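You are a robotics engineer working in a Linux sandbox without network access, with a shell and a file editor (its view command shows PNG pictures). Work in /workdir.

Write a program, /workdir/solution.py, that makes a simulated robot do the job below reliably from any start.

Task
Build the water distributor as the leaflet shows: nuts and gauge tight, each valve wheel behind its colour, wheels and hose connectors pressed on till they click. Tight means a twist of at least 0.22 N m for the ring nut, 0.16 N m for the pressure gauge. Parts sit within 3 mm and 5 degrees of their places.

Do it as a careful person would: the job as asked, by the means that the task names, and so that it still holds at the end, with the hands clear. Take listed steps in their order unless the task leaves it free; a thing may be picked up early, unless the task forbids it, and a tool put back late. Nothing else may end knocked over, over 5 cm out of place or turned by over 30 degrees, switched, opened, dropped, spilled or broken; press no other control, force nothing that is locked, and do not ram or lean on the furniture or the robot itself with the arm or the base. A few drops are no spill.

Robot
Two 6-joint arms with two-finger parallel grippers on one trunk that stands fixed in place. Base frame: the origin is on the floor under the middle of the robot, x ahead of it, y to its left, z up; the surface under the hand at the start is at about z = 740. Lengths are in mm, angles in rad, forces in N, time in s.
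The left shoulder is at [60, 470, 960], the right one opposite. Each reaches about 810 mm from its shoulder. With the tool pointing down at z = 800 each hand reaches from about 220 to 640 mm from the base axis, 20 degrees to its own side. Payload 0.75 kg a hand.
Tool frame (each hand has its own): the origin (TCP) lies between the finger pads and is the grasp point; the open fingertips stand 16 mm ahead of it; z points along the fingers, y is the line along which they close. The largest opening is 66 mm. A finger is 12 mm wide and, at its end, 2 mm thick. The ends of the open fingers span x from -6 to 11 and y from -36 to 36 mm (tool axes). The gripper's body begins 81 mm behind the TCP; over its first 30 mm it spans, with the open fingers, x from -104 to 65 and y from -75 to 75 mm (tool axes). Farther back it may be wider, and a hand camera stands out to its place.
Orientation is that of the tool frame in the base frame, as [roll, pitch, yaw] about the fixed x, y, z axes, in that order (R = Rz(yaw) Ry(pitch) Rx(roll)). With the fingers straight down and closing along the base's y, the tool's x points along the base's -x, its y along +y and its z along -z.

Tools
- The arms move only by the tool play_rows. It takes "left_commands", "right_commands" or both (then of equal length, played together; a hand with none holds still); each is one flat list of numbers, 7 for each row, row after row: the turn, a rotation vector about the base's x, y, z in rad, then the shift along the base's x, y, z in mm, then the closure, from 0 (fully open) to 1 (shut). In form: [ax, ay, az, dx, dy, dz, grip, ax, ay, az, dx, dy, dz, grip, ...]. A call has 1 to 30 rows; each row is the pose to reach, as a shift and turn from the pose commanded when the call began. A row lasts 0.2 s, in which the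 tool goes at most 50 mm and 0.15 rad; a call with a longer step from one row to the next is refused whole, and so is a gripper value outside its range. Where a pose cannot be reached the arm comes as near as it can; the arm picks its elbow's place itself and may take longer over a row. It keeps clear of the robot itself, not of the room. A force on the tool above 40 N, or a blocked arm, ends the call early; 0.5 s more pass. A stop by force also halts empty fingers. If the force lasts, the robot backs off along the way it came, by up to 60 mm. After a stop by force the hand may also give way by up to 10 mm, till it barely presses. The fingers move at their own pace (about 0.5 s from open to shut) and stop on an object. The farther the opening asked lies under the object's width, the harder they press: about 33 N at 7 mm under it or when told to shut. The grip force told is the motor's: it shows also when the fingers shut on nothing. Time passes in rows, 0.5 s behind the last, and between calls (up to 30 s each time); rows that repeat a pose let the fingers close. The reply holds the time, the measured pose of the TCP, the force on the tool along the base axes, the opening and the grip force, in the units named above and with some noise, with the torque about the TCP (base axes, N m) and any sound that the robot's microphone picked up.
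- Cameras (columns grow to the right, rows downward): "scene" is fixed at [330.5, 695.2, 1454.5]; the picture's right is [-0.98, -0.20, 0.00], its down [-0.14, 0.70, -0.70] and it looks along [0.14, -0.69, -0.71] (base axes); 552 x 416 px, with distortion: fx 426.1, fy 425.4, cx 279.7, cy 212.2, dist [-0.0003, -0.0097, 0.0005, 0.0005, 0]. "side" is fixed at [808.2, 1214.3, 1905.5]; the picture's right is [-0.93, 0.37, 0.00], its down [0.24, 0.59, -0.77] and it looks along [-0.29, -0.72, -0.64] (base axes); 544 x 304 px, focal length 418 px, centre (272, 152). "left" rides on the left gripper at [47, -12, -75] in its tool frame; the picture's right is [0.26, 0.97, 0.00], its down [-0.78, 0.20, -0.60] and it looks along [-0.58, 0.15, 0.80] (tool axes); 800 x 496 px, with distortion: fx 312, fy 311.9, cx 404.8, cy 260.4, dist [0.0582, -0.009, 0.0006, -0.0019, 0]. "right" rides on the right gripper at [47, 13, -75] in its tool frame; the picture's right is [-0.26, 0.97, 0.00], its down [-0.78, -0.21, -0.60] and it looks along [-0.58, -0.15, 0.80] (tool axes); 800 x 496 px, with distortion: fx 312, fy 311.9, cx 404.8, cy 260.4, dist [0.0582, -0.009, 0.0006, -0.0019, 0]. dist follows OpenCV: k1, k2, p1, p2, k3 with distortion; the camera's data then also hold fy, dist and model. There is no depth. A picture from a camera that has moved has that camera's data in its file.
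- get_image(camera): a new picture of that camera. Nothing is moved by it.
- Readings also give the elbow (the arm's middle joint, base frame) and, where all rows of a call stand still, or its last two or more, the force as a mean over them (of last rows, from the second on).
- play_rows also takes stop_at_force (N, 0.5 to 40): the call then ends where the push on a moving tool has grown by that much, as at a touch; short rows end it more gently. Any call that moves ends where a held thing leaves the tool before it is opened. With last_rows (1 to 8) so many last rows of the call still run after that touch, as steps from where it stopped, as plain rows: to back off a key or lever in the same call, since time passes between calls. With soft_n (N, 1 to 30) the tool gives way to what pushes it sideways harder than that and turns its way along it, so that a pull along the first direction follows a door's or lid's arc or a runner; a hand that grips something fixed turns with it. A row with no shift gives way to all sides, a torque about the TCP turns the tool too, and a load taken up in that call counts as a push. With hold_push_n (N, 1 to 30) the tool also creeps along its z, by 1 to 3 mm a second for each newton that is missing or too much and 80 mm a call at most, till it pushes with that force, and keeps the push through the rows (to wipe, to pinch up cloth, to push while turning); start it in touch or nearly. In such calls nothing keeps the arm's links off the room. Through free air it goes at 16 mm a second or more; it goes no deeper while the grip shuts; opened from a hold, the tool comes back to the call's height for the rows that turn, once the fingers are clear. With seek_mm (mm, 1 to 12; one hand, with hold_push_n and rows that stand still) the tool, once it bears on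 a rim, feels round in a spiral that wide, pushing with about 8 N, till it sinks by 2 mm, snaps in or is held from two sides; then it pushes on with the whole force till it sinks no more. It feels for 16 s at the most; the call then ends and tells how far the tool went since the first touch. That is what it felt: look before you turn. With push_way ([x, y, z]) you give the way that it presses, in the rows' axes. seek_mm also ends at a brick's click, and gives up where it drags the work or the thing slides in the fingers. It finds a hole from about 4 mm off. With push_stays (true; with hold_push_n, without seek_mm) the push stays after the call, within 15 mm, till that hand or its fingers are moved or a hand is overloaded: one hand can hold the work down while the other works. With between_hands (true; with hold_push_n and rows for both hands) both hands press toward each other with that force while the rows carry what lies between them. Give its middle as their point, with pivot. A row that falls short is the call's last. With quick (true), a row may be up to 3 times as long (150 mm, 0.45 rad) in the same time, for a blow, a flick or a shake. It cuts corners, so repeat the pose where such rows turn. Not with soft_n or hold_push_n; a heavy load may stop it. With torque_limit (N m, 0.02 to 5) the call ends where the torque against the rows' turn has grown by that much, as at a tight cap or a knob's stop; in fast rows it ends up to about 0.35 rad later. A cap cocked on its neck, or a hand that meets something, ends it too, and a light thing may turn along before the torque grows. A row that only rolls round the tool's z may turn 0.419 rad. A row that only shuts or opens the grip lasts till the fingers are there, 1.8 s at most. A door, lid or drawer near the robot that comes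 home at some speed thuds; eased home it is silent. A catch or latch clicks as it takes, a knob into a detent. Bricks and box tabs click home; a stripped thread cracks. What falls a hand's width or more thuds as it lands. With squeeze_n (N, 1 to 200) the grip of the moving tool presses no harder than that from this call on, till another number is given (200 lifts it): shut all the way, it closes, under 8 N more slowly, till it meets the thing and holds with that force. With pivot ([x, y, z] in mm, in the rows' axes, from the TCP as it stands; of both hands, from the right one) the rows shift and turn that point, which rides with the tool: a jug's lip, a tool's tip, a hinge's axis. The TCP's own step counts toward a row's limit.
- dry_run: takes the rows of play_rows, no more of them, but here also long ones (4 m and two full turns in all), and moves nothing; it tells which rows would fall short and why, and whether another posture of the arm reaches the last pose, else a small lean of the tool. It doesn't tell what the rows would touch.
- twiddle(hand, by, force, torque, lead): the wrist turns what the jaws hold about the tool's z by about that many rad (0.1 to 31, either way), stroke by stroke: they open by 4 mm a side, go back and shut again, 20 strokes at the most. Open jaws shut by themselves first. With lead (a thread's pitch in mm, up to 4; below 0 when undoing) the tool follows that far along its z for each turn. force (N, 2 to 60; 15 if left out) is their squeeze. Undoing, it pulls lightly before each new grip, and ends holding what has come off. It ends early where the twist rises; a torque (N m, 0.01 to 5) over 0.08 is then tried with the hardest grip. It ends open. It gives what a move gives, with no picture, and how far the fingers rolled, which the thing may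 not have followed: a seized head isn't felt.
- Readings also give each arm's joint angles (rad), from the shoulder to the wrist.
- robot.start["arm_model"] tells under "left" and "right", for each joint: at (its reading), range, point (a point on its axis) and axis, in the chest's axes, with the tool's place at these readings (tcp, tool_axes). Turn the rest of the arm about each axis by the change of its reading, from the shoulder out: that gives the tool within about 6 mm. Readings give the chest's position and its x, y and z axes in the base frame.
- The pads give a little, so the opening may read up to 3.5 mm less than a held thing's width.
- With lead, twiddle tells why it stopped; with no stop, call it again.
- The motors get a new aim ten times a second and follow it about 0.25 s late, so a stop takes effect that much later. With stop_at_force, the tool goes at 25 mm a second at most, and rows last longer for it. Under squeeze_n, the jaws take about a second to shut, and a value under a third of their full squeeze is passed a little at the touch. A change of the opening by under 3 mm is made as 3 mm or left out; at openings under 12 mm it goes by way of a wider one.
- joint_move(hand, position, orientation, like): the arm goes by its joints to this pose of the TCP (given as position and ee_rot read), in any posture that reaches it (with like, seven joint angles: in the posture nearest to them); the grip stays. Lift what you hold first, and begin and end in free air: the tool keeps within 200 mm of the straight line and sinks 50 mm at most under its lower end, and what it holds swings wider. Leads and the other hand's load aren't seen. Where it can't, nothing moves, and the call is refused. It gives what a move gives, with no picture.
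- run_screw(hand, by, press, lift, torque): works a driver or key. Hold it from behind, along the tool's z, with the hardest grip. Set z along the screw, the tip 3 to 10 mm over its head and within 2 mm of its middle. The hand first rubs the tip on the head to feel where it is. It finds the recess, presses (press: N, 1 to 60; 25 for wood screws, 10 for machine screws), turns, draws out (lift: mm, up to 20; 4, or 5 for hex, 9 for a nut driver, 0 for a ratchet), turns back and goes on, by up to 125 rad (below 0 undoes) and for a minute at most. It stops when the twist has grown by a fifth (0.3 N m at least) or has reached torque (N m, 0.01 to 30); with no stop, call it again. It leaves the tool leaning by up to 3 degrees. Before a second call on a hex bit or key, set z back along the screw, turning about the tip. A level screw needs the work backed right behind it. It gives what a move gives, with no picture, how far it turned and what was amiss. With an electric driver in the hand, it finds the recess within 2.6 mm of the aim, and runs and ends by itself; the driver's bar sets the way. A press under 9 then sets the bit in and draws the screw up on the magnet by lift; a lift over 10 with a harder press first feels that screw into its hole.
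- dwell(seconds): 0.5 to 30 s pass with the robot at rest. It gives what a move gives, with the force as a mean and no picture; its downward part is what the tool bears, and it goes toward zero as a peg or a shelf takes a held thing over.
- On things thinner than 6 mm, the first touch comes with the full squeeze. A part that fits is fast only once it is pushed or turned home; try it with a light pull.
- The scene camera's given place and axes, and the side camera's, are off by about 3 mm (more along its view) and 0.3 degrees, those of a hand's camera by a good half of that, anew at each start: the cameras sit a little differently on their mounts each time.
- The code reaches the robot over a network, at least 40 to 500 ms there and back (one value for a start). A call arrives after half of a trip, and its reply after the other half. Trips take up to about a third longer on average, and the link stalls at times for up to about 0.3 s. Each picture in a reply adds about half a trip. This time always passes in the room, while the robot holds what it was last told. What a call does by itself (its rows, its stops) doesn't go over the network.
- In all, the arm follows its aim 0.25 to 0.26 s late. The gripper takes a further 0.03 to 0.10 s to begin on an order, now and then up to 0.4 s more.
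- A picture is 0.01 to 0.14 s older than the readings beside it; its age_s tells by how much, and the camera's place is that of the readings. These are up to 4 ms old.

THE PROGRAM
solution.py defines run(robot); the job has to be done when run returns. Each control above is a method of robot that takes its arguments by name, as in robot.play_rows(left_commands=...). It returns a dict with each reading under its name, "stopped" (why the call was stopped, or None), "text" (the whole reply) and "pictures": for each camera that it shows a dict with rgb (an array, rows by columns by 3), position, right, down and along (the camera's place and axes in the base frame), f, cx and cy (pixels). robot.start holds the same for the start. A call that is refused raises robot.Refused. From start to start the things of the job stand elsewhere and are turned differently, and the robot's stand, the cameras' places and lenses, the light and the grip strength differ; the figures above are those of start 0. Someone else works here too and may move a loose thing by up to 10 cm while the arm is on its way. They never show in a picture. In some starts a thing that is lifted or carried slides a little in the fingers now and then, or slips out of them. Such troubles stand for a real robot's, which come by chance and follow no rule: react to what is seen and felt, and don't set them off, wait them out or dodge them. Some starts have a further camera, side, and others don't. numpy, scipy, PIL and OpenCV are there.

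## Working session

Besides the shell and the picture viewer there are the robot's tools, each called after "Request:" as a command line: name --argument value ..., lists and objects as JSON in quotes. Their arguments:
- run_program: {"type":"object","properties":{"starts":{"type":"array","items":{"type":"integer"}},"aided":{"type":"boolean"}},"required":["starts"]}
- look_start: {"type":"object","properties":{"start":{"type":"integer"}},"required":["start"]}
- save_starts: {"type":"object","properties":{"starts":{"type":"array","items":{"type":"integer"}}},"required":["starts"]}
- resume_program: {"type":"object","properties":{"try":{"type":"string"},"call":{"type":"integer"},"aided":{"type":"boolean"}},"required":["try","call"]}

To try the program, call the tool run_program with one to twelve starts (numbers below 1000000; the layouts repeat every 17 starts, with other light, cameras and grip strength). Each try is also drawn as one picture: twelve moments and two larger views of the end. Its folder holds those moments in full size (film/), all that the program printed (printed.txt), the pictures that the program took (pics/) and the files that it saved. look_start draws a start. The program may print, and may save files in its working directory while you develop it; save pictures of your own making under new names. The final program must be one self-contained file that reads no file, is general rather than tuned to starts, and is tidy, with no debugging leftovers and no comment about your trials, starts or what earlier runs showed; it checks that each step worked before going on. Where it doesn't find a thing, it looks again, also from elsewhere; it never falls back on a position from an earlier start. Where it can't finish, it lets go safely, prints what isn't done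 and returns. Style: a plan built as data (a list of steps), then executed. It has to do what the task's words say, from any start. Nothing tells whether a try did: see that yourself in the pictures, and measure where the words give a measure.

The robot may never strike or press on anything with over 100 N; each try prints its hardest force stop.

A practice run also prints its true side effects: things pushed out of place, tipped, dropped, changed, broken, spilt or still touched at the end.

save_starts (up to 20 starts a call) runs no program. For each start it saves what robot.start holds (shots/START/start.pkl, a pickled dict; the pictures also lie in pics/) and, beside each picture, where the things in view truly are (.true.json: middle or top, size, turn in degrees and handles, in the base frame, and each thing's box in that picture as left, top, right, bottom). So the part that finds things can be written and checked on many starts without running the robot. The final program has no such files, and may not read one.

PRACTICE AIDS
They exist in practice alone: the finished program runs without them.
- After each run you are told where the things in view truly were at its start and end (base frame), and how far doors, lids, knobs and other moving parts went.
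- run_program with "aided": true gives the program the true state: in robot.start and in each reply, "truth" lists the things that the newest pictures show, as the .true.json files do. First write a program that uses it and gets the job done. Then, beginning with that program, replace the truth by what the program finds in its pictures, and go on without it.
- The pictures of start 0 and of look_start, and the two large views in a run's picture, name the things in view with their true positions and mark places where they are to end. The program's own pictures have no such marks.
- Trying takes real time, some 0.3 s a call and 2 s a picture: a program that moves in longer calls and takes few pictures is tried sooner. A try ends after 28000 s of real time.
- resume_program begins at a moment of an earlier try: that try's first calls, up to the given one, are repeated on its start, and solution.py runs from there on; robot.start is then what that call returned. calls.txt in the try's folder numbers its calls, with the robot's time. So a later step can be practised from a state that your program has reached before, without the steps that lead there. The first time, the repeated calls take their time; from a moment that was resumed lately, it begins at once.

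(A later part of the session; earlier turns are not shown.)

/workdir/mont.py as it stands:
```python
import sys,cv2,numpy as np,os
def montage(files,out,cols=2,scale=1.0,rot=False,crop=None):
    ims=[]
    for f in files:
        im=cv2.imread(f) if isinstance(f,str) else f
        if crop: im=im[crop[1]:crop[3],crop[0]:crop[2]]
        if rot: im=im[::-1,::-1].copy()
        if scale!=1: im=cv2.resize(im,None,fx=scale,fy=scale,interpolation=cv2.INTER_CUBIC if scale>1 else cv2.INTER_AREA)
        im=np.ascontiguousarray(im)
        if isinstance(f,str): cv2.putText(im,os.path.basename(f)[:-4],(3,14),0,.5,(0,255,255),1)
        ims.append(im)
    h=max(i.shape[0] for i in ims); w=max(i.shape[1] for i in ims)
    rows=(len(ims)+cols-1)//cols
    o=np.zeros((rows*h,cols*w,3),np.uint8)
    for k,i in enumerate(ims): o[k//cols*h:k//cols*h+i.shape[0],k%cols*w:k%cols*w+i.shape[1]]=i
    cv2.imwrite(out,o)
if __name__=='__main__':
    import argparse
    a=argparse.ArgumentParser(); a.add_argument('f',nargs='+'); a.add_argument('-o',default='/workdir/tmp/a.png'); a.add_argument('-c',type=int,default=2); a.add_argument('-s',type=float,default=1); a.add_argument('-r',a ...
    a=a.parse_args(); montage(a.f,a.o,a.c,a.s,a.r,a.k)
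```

View /workdir/tmp/a.png

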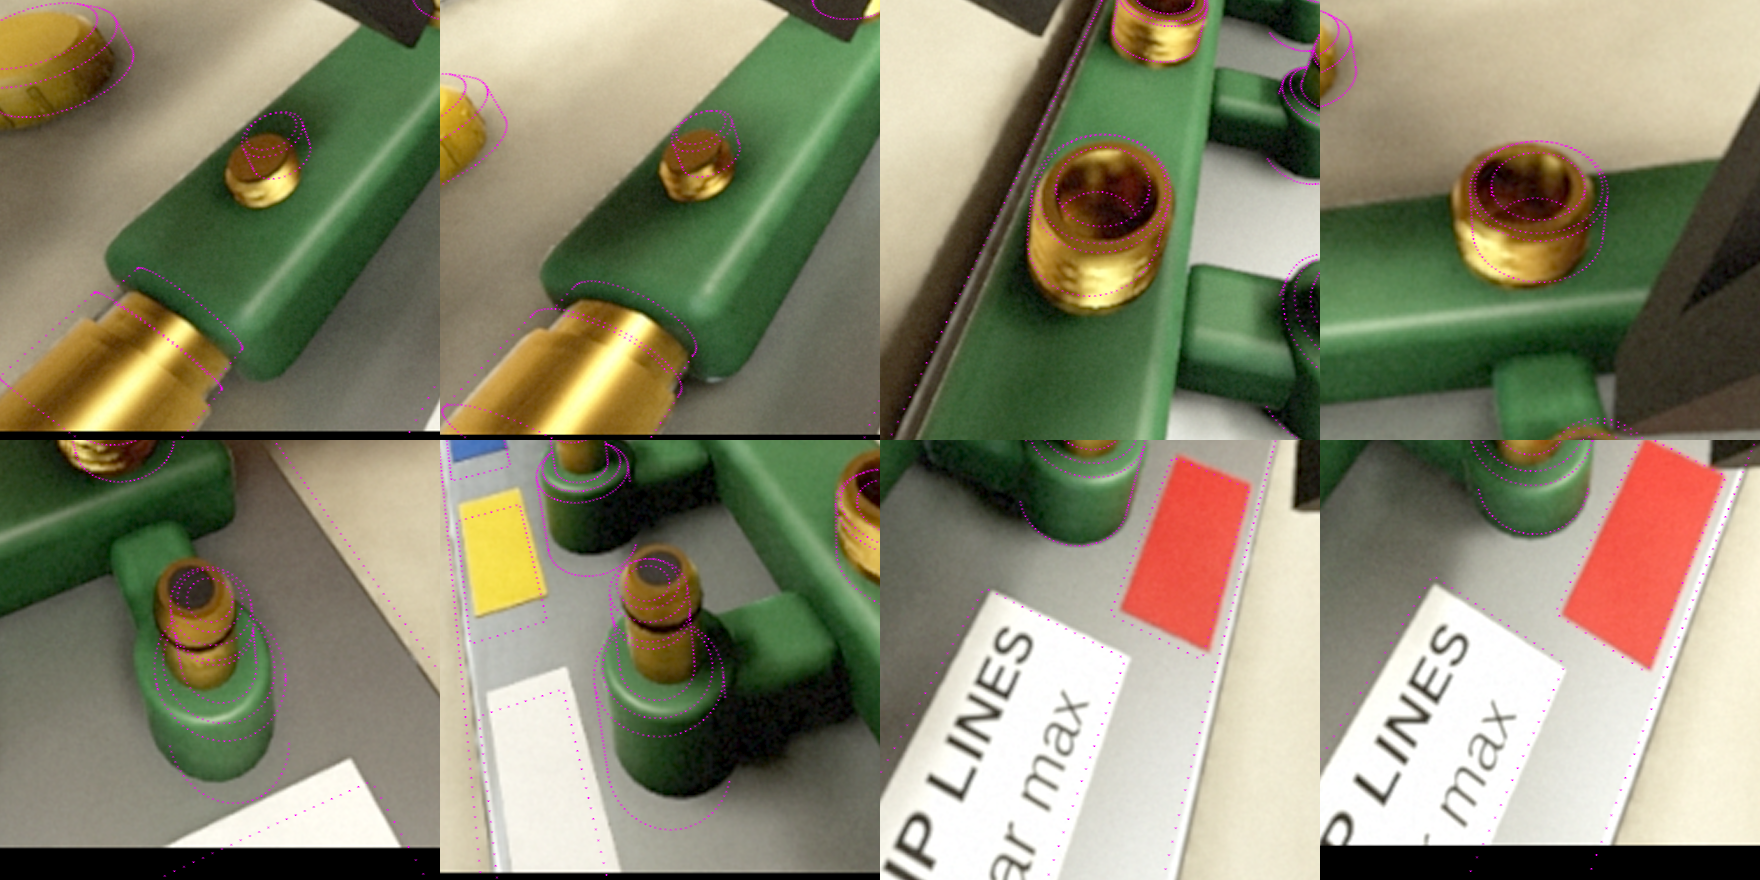

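```bash
cd /workdir && ls -R src dev && cat src/00_head.py src/10_arm.py
```

```text
dev:
__pycache__
base.py
dims.py
fake.py
fitfinger.py
fitkin.py
kin.py
lib.py
load.py
sfm.py

dev/__pycache__:
base.cpython-313.pyc
kin.cpython-313.pyc
lib.cpython-313.pyc

src:
00_head.py
10_arm.py
15_shapes.py
20_view.py
"""Builds the water distributor with two soft six-joint arms and their hand cameras."""
import itertools
from dataclasses import dataclass, field

import cv2
import numpy as np
from scipy import ndimage, sparse
from scipy.spatial.transform import Rotation

X, Y, Z = np.eye(3)
DOWN = np.diag([-1.0, 1.0, -1.0])
TABLE = 740.0
rad = np.radians


class Trouble(Exception):
    """A step did not work out."""


def unit(v):
    v = np.asarray(v, float)
    return v / np.maximum(np.linalg.norm(v, axis=-1, keepdims=True), 1e-12)


def norm(v):
    return float(np.linalg.norm(v))


def turn(w):
    """Rotation matrix of a rotation vector."""
    return cv2.Rodrigues(np.asarray(w, float))[0]


def turn_of(R):
    """Rotation vector of a rotation matrix."""
    return Rotation.from_matrix(R).as_rotvec()


def align(a, b):
    """The least rotation that takes direction a to direction b."""
    a, b = unit(a), unit(b)
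    axis = np.cross(a, b)
    if norm(axis) < 1e-9:
        return np.eye(3) if a @ b > 0 else turn(np.pi * unit(np.cross(a, Y if abs(a[1]) < 0.9 else X)))
    return turn(unit(axis) * np.arctan2(norm(axis), a @ b))


def angle(a, b):
    """Angle between two directions, in degrees."""
    return float(np.degrees(np.arccos(np.clip(unit(a) @ unit(b), -1, 1))))


def tool(yaw, lean=0.0):
    """Tool axes with the fingers down, leaning by `lean` degrees toward the heading `yaw`."""
    return turn(Z * rad(yaw)) @ turn(-Y * rad(lean)) @ DOWN


# ---------------------------------------------------------------- the arms

JOINTS = [0, 1, 3, 4, 5, 6]
OPENING = 66.0


class Arm:
    """One arm: kinematics, calibration, and moves that allow for the slack that friction gives each joint."""

    def __init__(self, robot, side, state):
        model = robot.start["arm_model"][side]
        points = np.array(model["point"])[JOINTS]
        at = np.array(model["at"])[JOINTS]
        self.robot, self.side, self.state = robot, side, state
        self.shoulder = points[1] + np.round(robot.start["chest position"])
        self.upper = norm(points[2] - points[1])
        self.fore = norm(points[4] - points[2])
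        self.hand = norm(np.array(model["tcp"]) - points[4])
        elbow = points[2] - points[1]
        heading = at[0] * model["axis"][0][2]
        self.crook = np.arctan2(elbow @ [np.cos(heading), np.sin(heading), 0], elbow[2]) - at[1]
        self.signs = np.where([1, 0, 0, 1, 0, 1], np.sign(model["axis"][0][2]), 1.0)
        self.limits = np.array(model["range"])[JOINTS]
        self.offsets = np.zeros(6)
        self.mount = np.zeros(6)
        self.slack = rad([0.27, 0.55, 0.22, 0.06, 0.08, 0.15])
        self.lead = np.zeros(6)
        self.closure = 0.0
        self.held = None

    def chain(self, q):
        """Tool place and axes, and each joint's point and axis, at the true angles q."""
        q = q * self.signs
        out = np.array([np.cos(q[0]), np.sin(q[0]), 0.0])
        across = np.array([-out[1], out[0], 0.0])
        elbow = self.shoulder + self.upper * (np.sin(q[1] + self.crook) * out + np.cos(q[1] + self.crook) * Z)
        fore = np.sin(q[1] + q[2]) * out + np.cos(q[1] + q[2]) * Z
        wrist = elbow + self.fore * fore
        hinge = turn(fore * q[3]) @ across
        z = turn(hinge * q[4]) @ fore
        y = turn(z * q[5]) @ hinge
        R = np.stack([np.cross(y, z), y, z], 1)
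        points = np.array([self.shoulder, self.shoulder, elbow, wrist, wrist, wrist])
        axes = np.array([Z, across, across, fore, hinge, z]) * self.signs[:, None]
        return wrist + self.hand * z, R, points, axes

    def stretch(self, p, R):
        """How far the wrist is from the shoulder at that pose."""
        return norm(p - self.hand * R[:, 2] - self.shoulder)

    def angles(self, p, R):
        """True joint angles for a pose; beyond reach, those of the stretched arm."""
        d = p - self.hand * R[:, 2] - self.shoulder
        heading, r = np.arctan2(d[1], d[0]), np.hypot(d[0], d[1])
        span = min(norm(d), self.upper + self.fore - 0.01)
        a = np.arctan2(r, d[2]) - np.arccos((self.upper ** 2 + span ** 2 - self.fore ** 2) / (2 * self.upper * span))
        b = np.arctan2(r - self.upper * np.sin(a), d[2] - self.upper * np.cos(a))
        out = np.array([np.cos(heading), np.sin(heading), 0.0])
        across = np.array([-out[1], out[0], 0.0])
        fore = np.sin(b) * out + np.cos(b) * Z
        up = np.cross(fore, across)
        z = R[:, 2]
        twist = np.arctan2(z @ across, -z @ up)
        hinge = np.cos(twist) * across + np.sin(twist) * up
        roll = np.arctan2(np.cross(hinge, R[:, 1]) @ z, hinge @ R[:, 1])
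        bend = np.arccos(np.clip(z @ fore, -1, 1))
        return np.array([heading, a - self.crook, b - a + self.crook, twist, bend, roll]) * self.signs

    def reaches(self, p, R, spare=12.0):
        """Whether the pose lies well within reach and away from joint limits and the wrist's dead centre."""
        if not 230 < self.stretch(p, R) < self.upper + self.fore - spare:
            return False
        q = self.angles(p, R)
        inside = np.all(q[[0, 1, 3, 4, 5]] > self.limits[[0, 1, 3, 4, 5], 0] + 0.15) and np.all(q < self.limits[:, 1] - 0.15)
        return bool(inside and q[4] > 0.3 and abs(q[3]) < 1.9)

    def read(self, name):
        return np.array(self.state[f"{self.side}_{name}"], float)

    def motors(self):
        """Motor angles: the joint readings, refined by the steadier reading of the tool's pose."""
        q = self.read("joint angles")[JOINTS]
        p, R, points, axes = self.chain(q)
        told = Rotation.from_euler("xyz", self.read("ee_rot")).as_matrix()
        J = np.vstack([np.cross(axes, p - points).T / 0.1, axes.T / 0.001, np.eye(6) / 0.001])
        e = np.r_[(self.read("position") - p) / 0.1, turn_of(told @ R.T) / 0.001, np.zeros(6)]
        return q + np.linalg.lstsq(J, e, rcond=None)[0]

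    def pose(self):
        """Where the tool truly is."""
        return self.chain(self.motors() + self.offsets)[:2]

    @property
    def width(self):
        return float(self.read("width"))

    def call(self, name, **arguments):
        reply = getattr(self.robot, name)(**arguments)
        self.state.update(reply)
        return reply

    def play(self, poses, closures=None, rest=0, **options):
        """Run through true poses in one call, with each joint's aim leading by its slack."""
        before = q = self.motors()
        lead = self.lead.copy()
        p0, R0 = self.chain(q + lead)[:2]
        rows, last = [], np.zeros(6)
        for i, (p, R) in enumerate(poses):
            goal = self.angles(p, R) - self.offsets
            moving = np.abs(goal - q) > rad([0.05, 0.05, 0.08, 0.04, 0.04, 0.3])
            lead = np.where(moving, np.sign(goal - q) * self.slack, lead)
            q = np.where(moving, goal, q)
            p1, R1 = self.chain(q + lead)[:2]
            if closures is not None:
                self.closure = closures[i]
            rows.append([*turn_of(R1 @ R0.T), *(p1 - p0), self.closure])
        rows += rows[-1:] * rest
        reply = self.call("play_rows", **{f"{self.side}_commands": [float(v) for row in rows for v in row]}, **options)
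        after = self.motors()
        if reply["stopped"]:
            self.lead = np.zeros(6)
        else:
            behind = q + lead - after
            self.lead = np.where(np.abs(after - before) > rad(0.3), lead, np.clip(behind, -self.slack, self.slack))
        return reply

    def line(self, p, R, step=30.0):
        """Poses along the straight way from here to (p, R), easing in at the end."""
        p0, R0 = self.pose()
        w = turn_of(R @ R0.T)
        n = int(max(norm(p - p0) / step, norm(w) / 0.1 * 30 / max(step, 15))) + 1
        shares = [i / n for i in range(1, n)] + [1 - 0.45 / n, 1 - 0.15 / n, 1]
        return [(p0 + s * (p - p0), turn(s * w) @ R0) for s in shares]

    def follow(self, poses, **options):
        for i in range(0, len(poses), 28):
            reply = self.play(poses[i:i + 28], rest=1, **options)
            if reply["stopped"]:
                break
        return reply

    def move(self, p, R, step=30.0, **options):
        return self.follow(self.line(np.asarray(p, float), R, step), **options)

    def settle(self, p, R, within=0.4, point=(0, 0, 10)):
        """Bring a point of the tool over its place: the whole arm first, then the wrist alone, which sticks less."""
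        goal = p + R @ point
        for _ in range(3):
            p1, R1 = self.pose()
            if norm(p1 - p) < 2.0 and norm(turn_of(R @ R1.T)) < rad(1.0):
                break
            self.play([(p, R)], rest=2)
        for _ in range(6):
            q = self.motors() + self.offsets
            p1, R1, points, axes = self.chain(q)
            miss = (goal - p1 - R1 @ point)[:2]
            if norm(miss) < within:
                break
            J = np.cross(axes[3:5], p1 + R1 @ point - points[3:5]).T[:2]
            q[3:5] += np.clip(np.linalg.solve(J.T @ J + 400 * np.eye(2), J.T @ miss), -0.02, 0.02)
            self.play([self.chain(q)[:2]], rest=2)

    def fingers(self, width, **options):
        """Open or shut the fingers without moving the arm."""
        self.closure = float(np.clip(1 - width / OPENING, 0, 1))
        return self.call("play_rows", **{f"{self.side}_commands": [0, 0, 0, 0, 0, 0, self.closure] * 3}, **options)
```

```bash
cd /workdir && cat src/15_shapes.py src/20_view.py dev/lib.py dev/fake.py dev/dims.py
```

```text
# ---------------------------------------------------------------- shapes of things

TOP, BRASS, GREEN, BLACK, WHITE, RED, BLUE, YELLOW, STEEL, WOOD, OTHER = range(11)
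COLOURS = {"red": RED, "blue": BLUE, "yellow": YELLOW, "white": WHITE}


class Lathe:
    """A turned solid. Each row of the profile is a radius, a height and the stuff that leads up to it."""

    def __init__(self, profile, at=(0, 0, 0), axis=Z):
        profile = np.array(profile, float)
        self.r, self.z, self.stuff = profile[:, 0], profile[:, 1], profile[1:, 2].astype(int)
        self.at, self.R = np.array(at, float), align(Z, axis)
        self.middle = self.at + self.R[:, 2] * (self.z.min() + self.z.max()) / 2
        self.size = np.hypot(self.r.max(), np.ptp(self.z) / 2)
        self.flat = np.abs(np.diff(self.z)) < 1e-6
        self.slope = np.diff(self.r) / np.where(self.flat, 1e9, np.diff(self.z))

    def hit(self, origin, rays):
        o, d = (origin - self.at) @ self.R, (rays @ self.R)[:, None, :]
        r0, r1, z0, z1 = self.r[:-1], self.r[1:], self.z[:-1], self.z[1:]
        level = r0 + self.slope * (o[2] - z0)
        a = d[..., 0] ** 2 + d[..., 1] ** 2 - (self.slope * d[..., 2]) ** 2
        b = o[0] * d[..., 0] + o[1] * d[..., 1] - level * self.slope * d[..., 2]
        with np.errstate(all="ignore"):
            root = np.sqrt(b * b - a * (o[0] ** 2 + o[1] ** 2 - level ** 2))
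            far = np.full(a.shape, np.inf)
            for t in ((-b + root) / a, (-b - root) / a):
                z = o[2] + t * d[..., 2]
                far = np.where(((z - z0) * (z - z1) <= 0) & (t > 0) & (t < far), t, far)
            t = (z0 - o[2]) / d[..., 2]
            r = np.hypot(o[0] + t * d[..., 0], o[1] + t * d[..., 1])
            far = np.where(self.flat, np.where(((r - r0) * (r - r1) <= 0) & (t > 0), t, np.inf), far)
        return far.min(1), self.stuff[far.argmin(1)]

    def edges(self, eye, gap):
        """Points and tangents of the rims and of the outline as seen from `eye`."""
        eye = (eye - self.at) @ self.R
        points, tangents = [], []
        for r, z in zip(self.r, self.z):
            a = np.linspace(0, 2 * np.pi, int(2 * np.pi * r / gap), endpoint=False)
            points.append(np.c_[r * np.cos(a), r * np.sin(a), np.full_like(a, z)])
            tangents.append(np.c_[-np.sin(a), np.cos(a), 0 * a])
        for i in np.flatnonzero(~self.flat):
            share = (self.r[i] + self.slope[i] * (eye[2] - self.z[i])) / max(np.hypot(*eye[:2]), 1e-6)
            n = int(abs(self.z[i + 1] - self.z[i]) / gap)
            if abs(share) < 1 and n:
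                for a in np.arctan2(eye[1], eye[0]) + np.array([1, -1]) * np.arccos(share):
                    ends = np.c_[self.r[i:i + 2] * np.cos(a), self.r[i:i + 2] * np.sin(a), self.z[i:i + 2]]
                    points.append(ends[0] + ((np.arange(n) + 0.5) / n)[:, None] * (ends[1] - ends[0]))
                    tangents.append(np.tile(unit(ends[1] - ends[0]), (n, 1)))
        return np.vstack(points) @ self.R.T + self.at, np.vstack(tangents) @ self.R.T

    def distance(self, points):
        """Roughly how far points are from the solid."""
        p = (points - self.at) @ self.R
        r, z = np.hypot(p[:, 0], p[:, 1])[:, None], p[:, 2:]
        beside = r - np.maximum(self.r[:-1], self.r[1:])
        beyond = np.abs(z - (self.z[:-1] + self.z[1:]) / 2) - np.abs(np.diff(self.z)) / 2
        return (np.hypot(np.maximum(beside, 0), np.maximum(beyond, 0)) + np.minimum(np.maximum(beside, beyond), 0)).min(1)


class Block:
    """A box. One with rounded edges lends no edges to a fit."""

    def __init__(self, x, y, z, stuff, sharp=True):
        self.low, self.high = np.array([x, y, z], float).T
        self.stuff, self.sharp = stuff, sharp
        self.middle, self.size = (self.low + self.high) / 2, norm(self.high - self.low) / 2

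    def hit(self, origin, rays):
        rays = np.where(np.abs(rays) < 1e-9, 1e-9, rays)
        a, b = (self.low - origin) / rays, (self.high - origin) / rays
        enter, leave = np.minimum(a, b).max(1), np.maximum(a, b).min(1)
        return np.where((enter <= leave) & (enter > 0), enter, np.inf), np.full(len(rays), self.stuff)

    def edges(self, eye, gap):
        points, tangents = [np.zeros((0, 3))], [np.zeros((0, 3))]
        span = self.high - self.low
        for k, corner in itertools.product(range(3), itertools.product((0, 1), repeat=3)):
            n = int(span[k] / gap / 2)
            if self.sharp and n and corner[k] == 0 and (corner[2] or span[2] > 1):
                shares = (np.arange(n) + 0.5) / n
                points.append(self.low + span * corner + shares[:, None] * span * np.eye(3)[k])
                tangents.append(np.tile(np.eye(3)[k], (n, 1)))
        return np.vstack(points), np.vstack(tangents)

    def distance(self, points):
        out = np.abs(points - self.middle) - (self.high - self.low) / 2
        return np.linalg.norm(np.maximum(out, 0), axis=1) + np.minimum(out.max(1), 0)


def wheel_shape(stuff):
    return [Lathe([(0, 10, 0), (6.5, 10, stuff), (6.5, 0, stuff), (16.6, 0, stuff), (16.8, 13.5, stuff), (13.5, 17.5, stuff), (0, 17.5, stuff)])]


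SHAPES = {
    "insert": [Lathe([(0, 0, 0), (6.5, 0, WHITE), (8, 1.5, WHITE), (8, 8.2, WHITE), (8.3, 9.8, BLACK), (8, 14, WHITE), (12, 14, BRASS),
                      (12, 17, BRASS), (7, 17, BRASS), (7, 32, BRASS), (6, 32, BRASS), (6, 40.5, BRASS), (4.5, 42, BRASS), (0, 42, BRASS)])],
    "nut": [Lathe([(7.6, 12, 0), (13.5, 12, BLACK), (13.5, 0, BLACK), (17.6, 0, BLACK), (17.6, 14, BLACK), (16.5, 15, BLACK),
                   (7.6, 15, BLACK), (7.6, 12, BLACK)])],
    "gauge": [Lathe([(0, 8, 0), (5.5, 8, BRASS), (5.5, 0, BRASS), (12.5, 0, BRASS), (12.5, 10, BRASS), (20.8, 10, BLACK), (20.8, 29, BLACK),
                     (18.7, 30, BLACK), (0, 30, WHITE)])],
    "connector": [Lathe([(0, 20, 0), (8.5, 20, BLACK), (8.5, 0, BLACK), (11, 0, BLACK), (15.5, 0, GREEN), (15.5, 24.5, GREEN), (13, 26, GREEN),
                         (13.2, 40, BLACK), (9.5, 45, BLACK), (6.5, 45, BLACK), (6.5, 30, BLACK), (0, 30, BLACK)])],
    "rack": [Block((-85, 85), (-20, 20), (0, 22), WOOD)],
    **{f"{name} wheel": wheel_shape(stuff) for name, stuff in COLOURS.items()},
}

OUTLETS = [-68.0, -2.0, 64.0, 130.0]
SOCKETS = [np.array([u, 34.0, 54.0]) for u in OUTLETS]
NIPPLES = [np.array([u, -21.0, 53.0]) for u in OUTLETS]
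STUD = np.array([-132.0, 34.0, 49.0])


def distributor_shape(tags):
    solids = [Block((-173, 179), (-62, 62), (0, 5), STEEL), Block((-158, 160), (17, 51), (5, 40), GREEN, False),
              Block((-168, -98), (-45, -13), (5, 5.2), WHITE),
              Lathe([(13, 0, 0), (13, 6, BRASS), (15, 6, BRASS), (15, 20, BRASS), (0, 20, BRASS)], (-158, 34, 23), -X),
              Lathe([(5.5, -9, 0), (5.5, -1, BRASS), (4.5, 0, BRASS), (0, 0, BRASS)], STUD)]
    for u, socket, nipple, tag in zip(OUTLETS, SOCKETS, NIPPLES, tags):
        solids += [Lathe([(13, -14, 0), (13, -1, BRASS), (12, 0, BRASS), (8.8, 0, BRASS), (8.8, -14, BRASS), (0, -14, BRASS)], socket),
                   Lathe([(13, -48, 0), (13, -23, GREEN), (11, -21, GREEN), (7.5, -21, GREEN), (7.5, -8, BRASS), (7.7, -6, BLACK),
                          (7.5, -1.5, BRASS), (6, 0, BRASS), (4.2, 0, BRASS), (0, 0, BLACK)], nipple),
                   Block((u - 9, u + 9), (-15, 18), (8, 26), GREEN, False), Block((u - 23, u + 23), (-59, -39), (5, 5.2), tag)]
    return solids


@dataclass(eq=False)
class Thing:
    """Something on the table: its solids, and the place and axes of its own frame."""
    kind: str
    p: np.ndarray
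    R: np.ndarray
    solids: list = None
    seat: tuple = None
    done: bool = False
    notes: dict = field(default_factory=dict)

    def __post_init__(self):
        self.solids = self.solids or SHAPES[self.kind]

    def at(self, point):
        return self.p + self.R @ point

    @property
    def axis(self):
        return self.R[:, 2]

    @property
    def middle(self):
        return self.at(self.solids[0].middle)

    def distance(self, points):
        local = (points - self.p) @ self.R
        return np.min([solid.distance(local) for solid in self.solids], 0)


def cast(things, origin, rays):
    """For each ray: how far it goes, the stuff that it meets, and the index of that thing (-1: the table)."""
    far = np.where(rays[:, 2] < -0.02, (TABLE - origin[2]) / np.minimum(rays[:, 2], -0.02), 1e4)
    stuff, index = np.where(far < 1e4, TOP, OTHER), np.full(len(rays), -1)
    for i, thing in enumerate(things):
        o, d = (origin - thing.p) @ thing.R, rays @ thing.R
        for solid in thing.solids:
            to = solid.middle - o
            near = np.flatnonzero(to @ to - np.maximum(d @ to, 0) ** 2 < solid.size ** 2)
            if len(near):
                t, s = solid.hit(o, d[near])
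                nearer = t < far[near]
                near = near[nearer]
                far[near], stuff[near], index[near] = t[nearer], s[nearer], i
    return far, stuff, index


BLADE = np.array([[8, 0, 16], [-3, 0, 16], [8, 1.5, 16], [-3, 1.5, 16], [19, 4, -32], [19, 21, -32],
                  [-30, 8, -68], [-30, 27, -68], [33, 8, -68]], float)
KNUCKLE = np.array([[16.3 + 13 * np.cos(a), y, -53 + 13 * np.sin(a)] for a in rad([-90, -30, 0, 30, 60, 90, 150]) for y in (10, 24)])


def finger_hulls(width):
    """Corners of the convex pieces of both fingers, in the tool's frame."""
    return [(hull + [0, width / 2, 0]) * [1, side, 1] for hull in (BLADE, KNUCKLE) for side in (1, -1)]


def with_edges(corners, n):
    """The corners of a convex piece and points on all lines between them."""
    i, j = np.triu_indices(len(corners), 1)
    shares = np.linspace(0, 1, n)[:, None, None]
    return (corners[i] * shares + corners[j] * (1 - shares)).reshape(-1, 3)


# ---------------------------------------------------------------- pictures and calibration


class View:
    """A hand camera's picture, with the camera's true place."""

    def __init__(self, arm, picture):
        self.arm, self.rgb, self.width = arm, picture["rgb"], arm.width
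        self.K = np.array([[picture["f"], 0, picture["cx"]], [0, picture.get("fy", picture["f"]), picture["cy"]], [0, 0, 1.0]])
        self.dist = np.array(picture.get("dist", np.zeros(5)), float)
        self.q = arm.motors()
        p, R = arm.chain(self.q)[:2]
        axes = Rotation.from_matrix(np.array([picture[k] for k in ("right", "down", "along")]).T).as_matrix()
        self.seat = R.T @ (picture["position"] - p), R.T @ axes
        self.locate()

    def locate(self):
        arm = self.arm
        self.p, self.tool, self.points, self.axes = arm.chain(self.q + arm.offsets)
        self.C = self.p + self.tool @ (self.seat[0] + arm.mount[3:])
        self.R = self.tool @ turn(arm.mount[:3]) @ self.seat[1]

    def project(self, points):
        """Pixels of points; those behind the camera or far outside its field land off the picture."""
        c = (points - self.C) @ self.R
        depth = np.maximum(c[..., 2], 1e-3)
        x, y = np.clip(c[..., 0] / depth, -9, 9), np.clip(c[..., 1] / depth, -9, 9)
        k1, k2, p1, p2 = self.dist[:4]
        r = np.minimum(x * x + y * y, 3.0)
        gain = 1 + k1 * r + k2 * r * r
        u = x * gain + 2 * p1 * x * y + p2 * (r + 2 * x * x)
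        v = y * gain + p1 * (r + 2 * y * y) + 2 * p2 * x * y
        pixels = np.stack([u * self.K[0, 0] + self.K[0, 2], v * self.K[1, 1] + self.K[1, 2]], -1)
        return np.where(c[..., 2:] > 5, pixels, -1e4)

    def flat(self, pixels):
        """Pixels as undistorted coordinates at unit depth."""
        return cv2.undistortPoints(np.asarray(pixels, float).reshape(-1, 1, 2), self.K, self.dist)[:, 0]

    def rays(self, pixels):
        flat = self.flat(pixels)
        return unit(np.c_[flat, np.ones(len(flat))] @ self.R.T)

    def clear(self, margin):
        """Mask of the pixels that are that many pixels clear of the hand's own fingers."""
        mask = np.ones(self.rgb.shape[:2], np.uint8)
        for hull in finger_hulls(self.width):
            pixels = self.project(self.p + with_edges(hull, 5) @ self.tool.T)
            cv2.fillConvexPoly(mask, cv2.convexHull(pixels[pixels[:, 0] > -9000].astype(np.int32)), 0)
        return cv2.erode(mask, cv2.getStructuringElement(cv2.MORPH_ELLIPSE, (2 * margin + 1,) * 2)) > 0


def skew(v):
    return np.cross(v[..., None, :], -np.eye(3))


def feature_pairs(views):
    """Features of each view, and the matches between views that fit one rigid scene."""
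    sift = cv2.SIFT_create(1500, contrastThreshold=0.015)
    spots, marks = [], []
    for view in views:
        grey = (255 * (cv2.cvtColor(view.rgb, cv2.COLOR_RGB2GRAY) / 255) ** 0.7).astype(np.uint8)
        keys, d = sift.detectAndCompute(grey, view.clear(6).astype(np.uint8))
        spots.append(view.flat(np.array([k.pt for k in keys]) - 0.25) if keys else np.zeros((0, 2)))
        marks.append(np.sqrt(d / d.sum(1, keepdims=True)) if keys else np.zeros((0, 128), np.float32))
    pairs = {}
    for i, j in itertools.combinations(range(len(views)), 2):
        if views[i].R[:, 2] @ views[j].R[:, 2] < 0.5 or min(len(spots[i]), len(spots[j])) < 20:
            continue
        like = marks[i] @ marks[j].T
        rows, best = np.arange(len(like)), like.argmax(1)
        first, mutual = like[rows, best], like.argmax(0)[best] == rows
        like[rows, best] = 0
        a = np.flatnonzero(mutual & (1 - first < 0.64 * (1 - like.max(1))))
        if len(a) >= 12:
            pairs[i, j] = a, best[a]
    return spots, pairs


def feature_tracks(views, spots, pairs, within, check):
    """Observations (view, point, place in the view) and first guesses of points seen at least thrice."""
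    first = np.cumsum([0] + [len(s) for s in spots])
    owner = np.repeat(np.arange(len(views)), np.diff(first))
    rays = np.vstack([unit(np.c_[s, np.ones(len(s))] @ v.R.T) for s, v in zip(spots, views)])
    links = [np.zeros((0, 2), int)]
    for (i, j), (a, b) in pairs.items():
        normal = unit(np.cross(views[j].C - views[i].C, rays[first[i] + a]))
        good = np.abs((normal * rays[first[j] + b]).sum(1)) < within
        a, b = a[good], b[good]
        if check and len(a) >= 15:
            good = cv2.findEssentialMat(spots[i][a], spots[j][b], np.eye(3), cv2.RANSAC, 0.999, 0.003)[1]
            if good is None:
                continue
            a, b = a[good[:, 0] > 0], b[good[:, 0] > 0]
        if len(a) >= (15 if check else 8):
            links.append(np.c_[first[i] + a, first[j] + b])
    links = np.vstack(links)
    graph = sparse.coo_matrix((np.ones(len(links)), links.T), (first[-1],) * 2)
    count, point = sparse.csgraph.connected_components(graph, directed=False)
    centres = np.array([v.C for v in views])[owner]
    across = np.eye(3) - rays[:, :, None] * rays[:, None, :]
    A, b = np.zeros((count, 3, 3)), np.zeros((count, 3))
    np.add.at(A, point, across)
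    np.add.at(b, point, np.einsum("nij,nj->ni", across, centres))
    places = np.linalg.solve(A + 1e-9 * np.eye(3), b[..., None])[..., 0]
    size = np.bincount(point)
    distinct = np.bincount(np.unique(point * len(views) + owner) // len(views))
    behind = np.bincount(point, ((places[point] - centres) * rays).sum(1) < 60)
    good = (size >= 3) & (distinct == size) & (behind == 0) & (np.linalg.eigvalsh(A)[:, 0] > 0.01)
    keep = good[point]
    return owner[keep], (np.cumsum(good) - 1)[point[keep]], np.vstack(spots)[keep], places[good]


def adjust(arms, views, tracks, scales):
    """Bundle adjustment of the joints' offsets and the cameras' seats. Returns the share of features that fit."""
    seen, point, flat, places = tracks
    spread = np.r_[rad([2, 1, 1, 3, 3, 3]), rad([0.25] * 3), [2.5] * 3]
    stiffness = np.r_[np.tile(spread, len(arms)), np.tile(np.r_[rad([0.05] * 3), [0.25] * 3], len(views))] ** -2.0
    fixed, count = 12 * len(arms), len(seen)
    wobble = np.zeros((len(views), 6))
    for scale in scales:
        chain = np.zeros((len(views), 6, len(stiffness)))
        for i, view in enumerate(views):
            k = 12 * arms.index(view.arm)
            chain[i, :3, k:k + 6], chain[i, 3:, k:k + 6] = view.axes.T, np.cross(view.axes, view.C - view.points).T
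            chain[i, :3, k + 6:k + 9] = chain[i, 3:, k + 9:k + 12] = view.tool
            chain[i, :, fixed + 6 * i:fixed + 6 * i + 6] = np.eye(6)
        chain = chain.reshape(6 * len(views), -1)
        R = np.array([turn(w[:3]) @ v.R for v, w in zip(views, wobble)])[seen]
        d = places[point] - (np.array([v.C for v in views]) + wobble[:, 3:])[seen]
        c = np.einsum("nji,nj->ni", R, d)
        depth, f = np.maximum(c[:, 2:], 20), views[0].K[0, 0]
        miss = (c[:, :2] / depth - flat) * f
        error = np.linalg.norm(miss, axis=1)
        weight = (c[:, 2] > 20) / np.hypot(1, error / scale) / max(scale, 0.5)
        J = np.concatenate([np.broadcast_to(np.eye(2), (count, 2, 2)), -(c[:, :2] / depth)[..., None]], 2)
        J = J * (f * weight[:, None] / depth)[..., None] @ R.transpose(0, 2, 1)
        rows = np.arange(count + 1)
        A = sparse.bsr_matrix((np.concatenate([J @ skew(d), -J], 2), seen, rows), (2 * count, 6 * len(views))).tocsr()
        B = sparse.bsr_matrix((J, point, rows), (2 * count, 3 * len(places))).tocsr()
        own = np.tile(1e-4 * np.eye(3), (len(places), 1, 1))
        np.add.at(own, point, J.transpose(0, 2, 1) @ J)
        own = sparse.bsr_matrix((np.linalg.inv(own), np.arange(len(places)), np.arange(len(places) + 1))).tocsr()
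        r, W = (miss * weight[:, None]).ravel(), A.T @ B
        now = np.r_[np.concatenate([np.r_[arm.offsets, arm.mount] for arm in arms]), wobble.ravel()]
        H = chain.T @ (A.T @ A - W @ own @ W.T).toarray() @ chain + np.diag(stiffness)
        step = -np.linalg.solve(H, chain.T @ (A.T @ r - W @ (own @ (B.T @ r))) + stiffness * now)
        places = places - (own @ (B.T @ r + W.T @ (chain @ step))).reshape(-1, 3)
        for k, arm in enumerate(arms):
            arm.offsets, arm.mount = (now + step)[12 * k:12 * k + 12].reshape(2, 6)
        wobble = (now + step)[fixed:].reshape(-1, 6)
        for view in views:
            view.locate()
    return float(np.mean(error < 1.5))


def calibrate(arms, views):
    """Find how far the true joints and cameras lie from their readings. Tells whether the pictures agree with it."""
    spots, pairs = feature_pairs(views)
    share = 0.0
    for within, check, scales in ((0.2, True, [30] * 3 + [12] * 3 + [5] * 3 + [2] * 3), (0.02, True, [3, 3, 1, 1, 1]),
                                  (0.005, False, [1, 1, 0.6, 0.6, 0.6, 0.6])):
        tracks = feature_tracks(views, spots, pairs, within, check)
        if len(tracks[3]) < 60:
            return False
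        share = adjust(arms, views, tracks, scales)
    return share > 0.6


import glob,sys,pickle,time,os
for _f in sorted(glob.glob('/workdir/src/*.py')):
    exec(compile(open(_f).read(),_f,'exec'))
np.set_printoptions(precision=2,suppress=True,linewidth=200)
def extra(r):
    return ' | '.join(l for l in r['text'].split('\n') if not l.startswith(('clock','left_','right_','chest','left joints','right joints')))
class Rig:
    def __init__(s,robot,cal=None):
        sys.stdout=open('out.txt','w',buffering=1)
        s.robot=robot; s.state=dict(robot.start); s.arms=[Arm(robot,h,s.state) for h in('left','right')]; s.log=[]; s.truth=robot.start.get('truth')
        pickle.dump(robot.start,open('start.pkl','wb'))
        if cal:
            C=pickle.load(open(cal,'rb')); pickle.dump(C,open('cal.pkl','wb'))
            for a,(o,m) in zip(s.arms,C): a.offsets,a.mount=o,m
        for a in s.arms: a.closure=1.0 if a.read('gripper_force')>3 else 1-a.width/66
    def pic(s,a,tag=''):
        c=a if isinstance(a,str) else a.side
        r=s.robot.get_image(camera=c); s.truth=r.get('truth',s.truth)
        s.log.append(dict(cam=c,tag=tag,pic=r['pictures'][c],truth=s.truth,read={k:v for k,v in s.state.items() if k not in('pictures','text','truth')}))
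        return None if isinstance(a,str) else View(a,r['pictures'][c])
    def save(s): pickle.dump(s.log,open('log.pkl','wb'))
    def show(s,a,tag=''):
        print(tag,a.side,a.pose()[0],'F',a.read('ft_force'),'T',a.read('ft_torque'),'w',a.width,a.read('gripper_force'),extra(s.state))
    def tru(s,name,near=None):
        T=[t for t in s.truth if name in t['name']]
        if near is not None: T.sort(key=lambda t:norm(np.array(t['centre'][:2])-near[:2]))
        return T[0]
from lib import *
class FakeRobot:
    def __init__(s,start): s.start=start
def old_views(run):
    st=pickle.load(open(run+'/start.pkl','rb')); rb=FakeRobot(st); state=dict(st)
    arms=[Arm(rb,s,state) for s in('left','right')]; V=[]
    for e in pickle.load(open(run+'/log.pkl','rb')):
        if e['cam'] in('left','right'):
            state.update(e['read']); V.append(View(arms[e['cam']=='right'],e['pic'])); V[-1].truth=e.get('truth'); V[-1].tag=e.get('tag')
    return arms,V
def stat_masks(arms,V):
    M={}
    for a in arms:
        g=np.array([cv2.cvtColor(v.rgb,cv2.COLOR_RGB2GRAY) for v in V if v.arm is a and v.width>60])
        M[a.side]=~cv2.dilate((np.percentile(g,85,axis=0)<60).astype(np.uint8),np.ones((9,9))).astype(bool)
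    View.clear=lambda s,m=0:M[s.arm.side]
def cal_views(run):
    arms,V=old_views(run)
    for a,(o,m) in zip(arms,pickle.load(open(run+'/cal.pkl','rb'))): a.offsets,a.mount=o,m
    for v in V: v.locate()
    return arms,V
import sys; sys.path.insert(0,'/workdir/dev')
from fake import *
from mont import montage
def samp(im,uv): 
    sh=uv.shape[:-1]; u=uv.reshape(-1,2).astype(np.float32); n=len(u); pad=(-n)%1000
    o=cv2.remap(im,np.r_[u,np.zeros((pad,2),np.float32)].reshape(-1,1000,2),None,cv2.INTER_LINEAR)
    return o.reshape(n+pad,-1)[:n].reshape(*sh,-1)
def outline(v,th,things,gap=1.5,allv=False):
    eye=(v.C-th.p)@th.R; E=[s.edges(eye,gap) for s in th.solids]
    P=np.vstack([e[0] for e in E])@th.R.T+th.p; T=np.vstack([e[1] for e in E])@th.R.T
    d=np.linalg.norm(P-v.C,axis=1); m=unit(np.cross(T,P-v.C))*.12
    far,st,ix=cast(things,v.C,unit(np.r_[P+m,P-m]-v.C)); far=far.reshape(2,-1); st=st.reshape(2,-1)
    ok=(far.min(0)>d-3.5)&((st[0]!=st[1])|allv)
    return P[ok],m[ok],st[:,ok]
def draw(v,things,im=None,s=1,allv=True,off=(0,0)):
    for th in things:
        P,m,st=outline(v,th,things,1.0,allv)
        for u in v.project(P):
            if u[0]>-5000: cv2.circle(im,tuple((((u-off+.5)*s-.5)*16).astype(int)),4,(255,0,255),-1,cv2.LINE_AA,4)
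    return im
def truth_things(truth):
    T=[]
    for t in truth:
        R=turn(Z*rad(t['yaw'])); c=np.array(t['centre']); c[2]=740
        if 'distrib' in t['name']: T.append(Thing('distributor',c,R,distributor_shape([RED,BLUE,YELLOW,WHITE])))
        elif t['tilt']<3:
            k={'valve insert':'insert','ring nut':'nut','pressure gauge':'gauge','hose connector':'connector'}.get(t['name'],t['name'].replace(' valve',''))
            T.append(Thing(k,c,R))
    return T
def crop(v,things,c,rad_mm,size=400,allv=True):
    u=v.project(c); r=int(rad_mm*312/((c-v.C)@v.R[:,2])); o=(u-r).astype(int); s=size/(2*r)
    im=cv2.warpAffine(v.rgb[...,::-1],np.array([[s,0,(.5-o[0])*s-.5],[0,s,(.5-o[1])*s-.5]]),(size,size),flags=cv2.INTER_CUBIC)
    im=(255*(im/255.)**.65).astype(np.uint8).copy()
    return draw(v,things,im,s,allv,o)[::-1,::-1]
```

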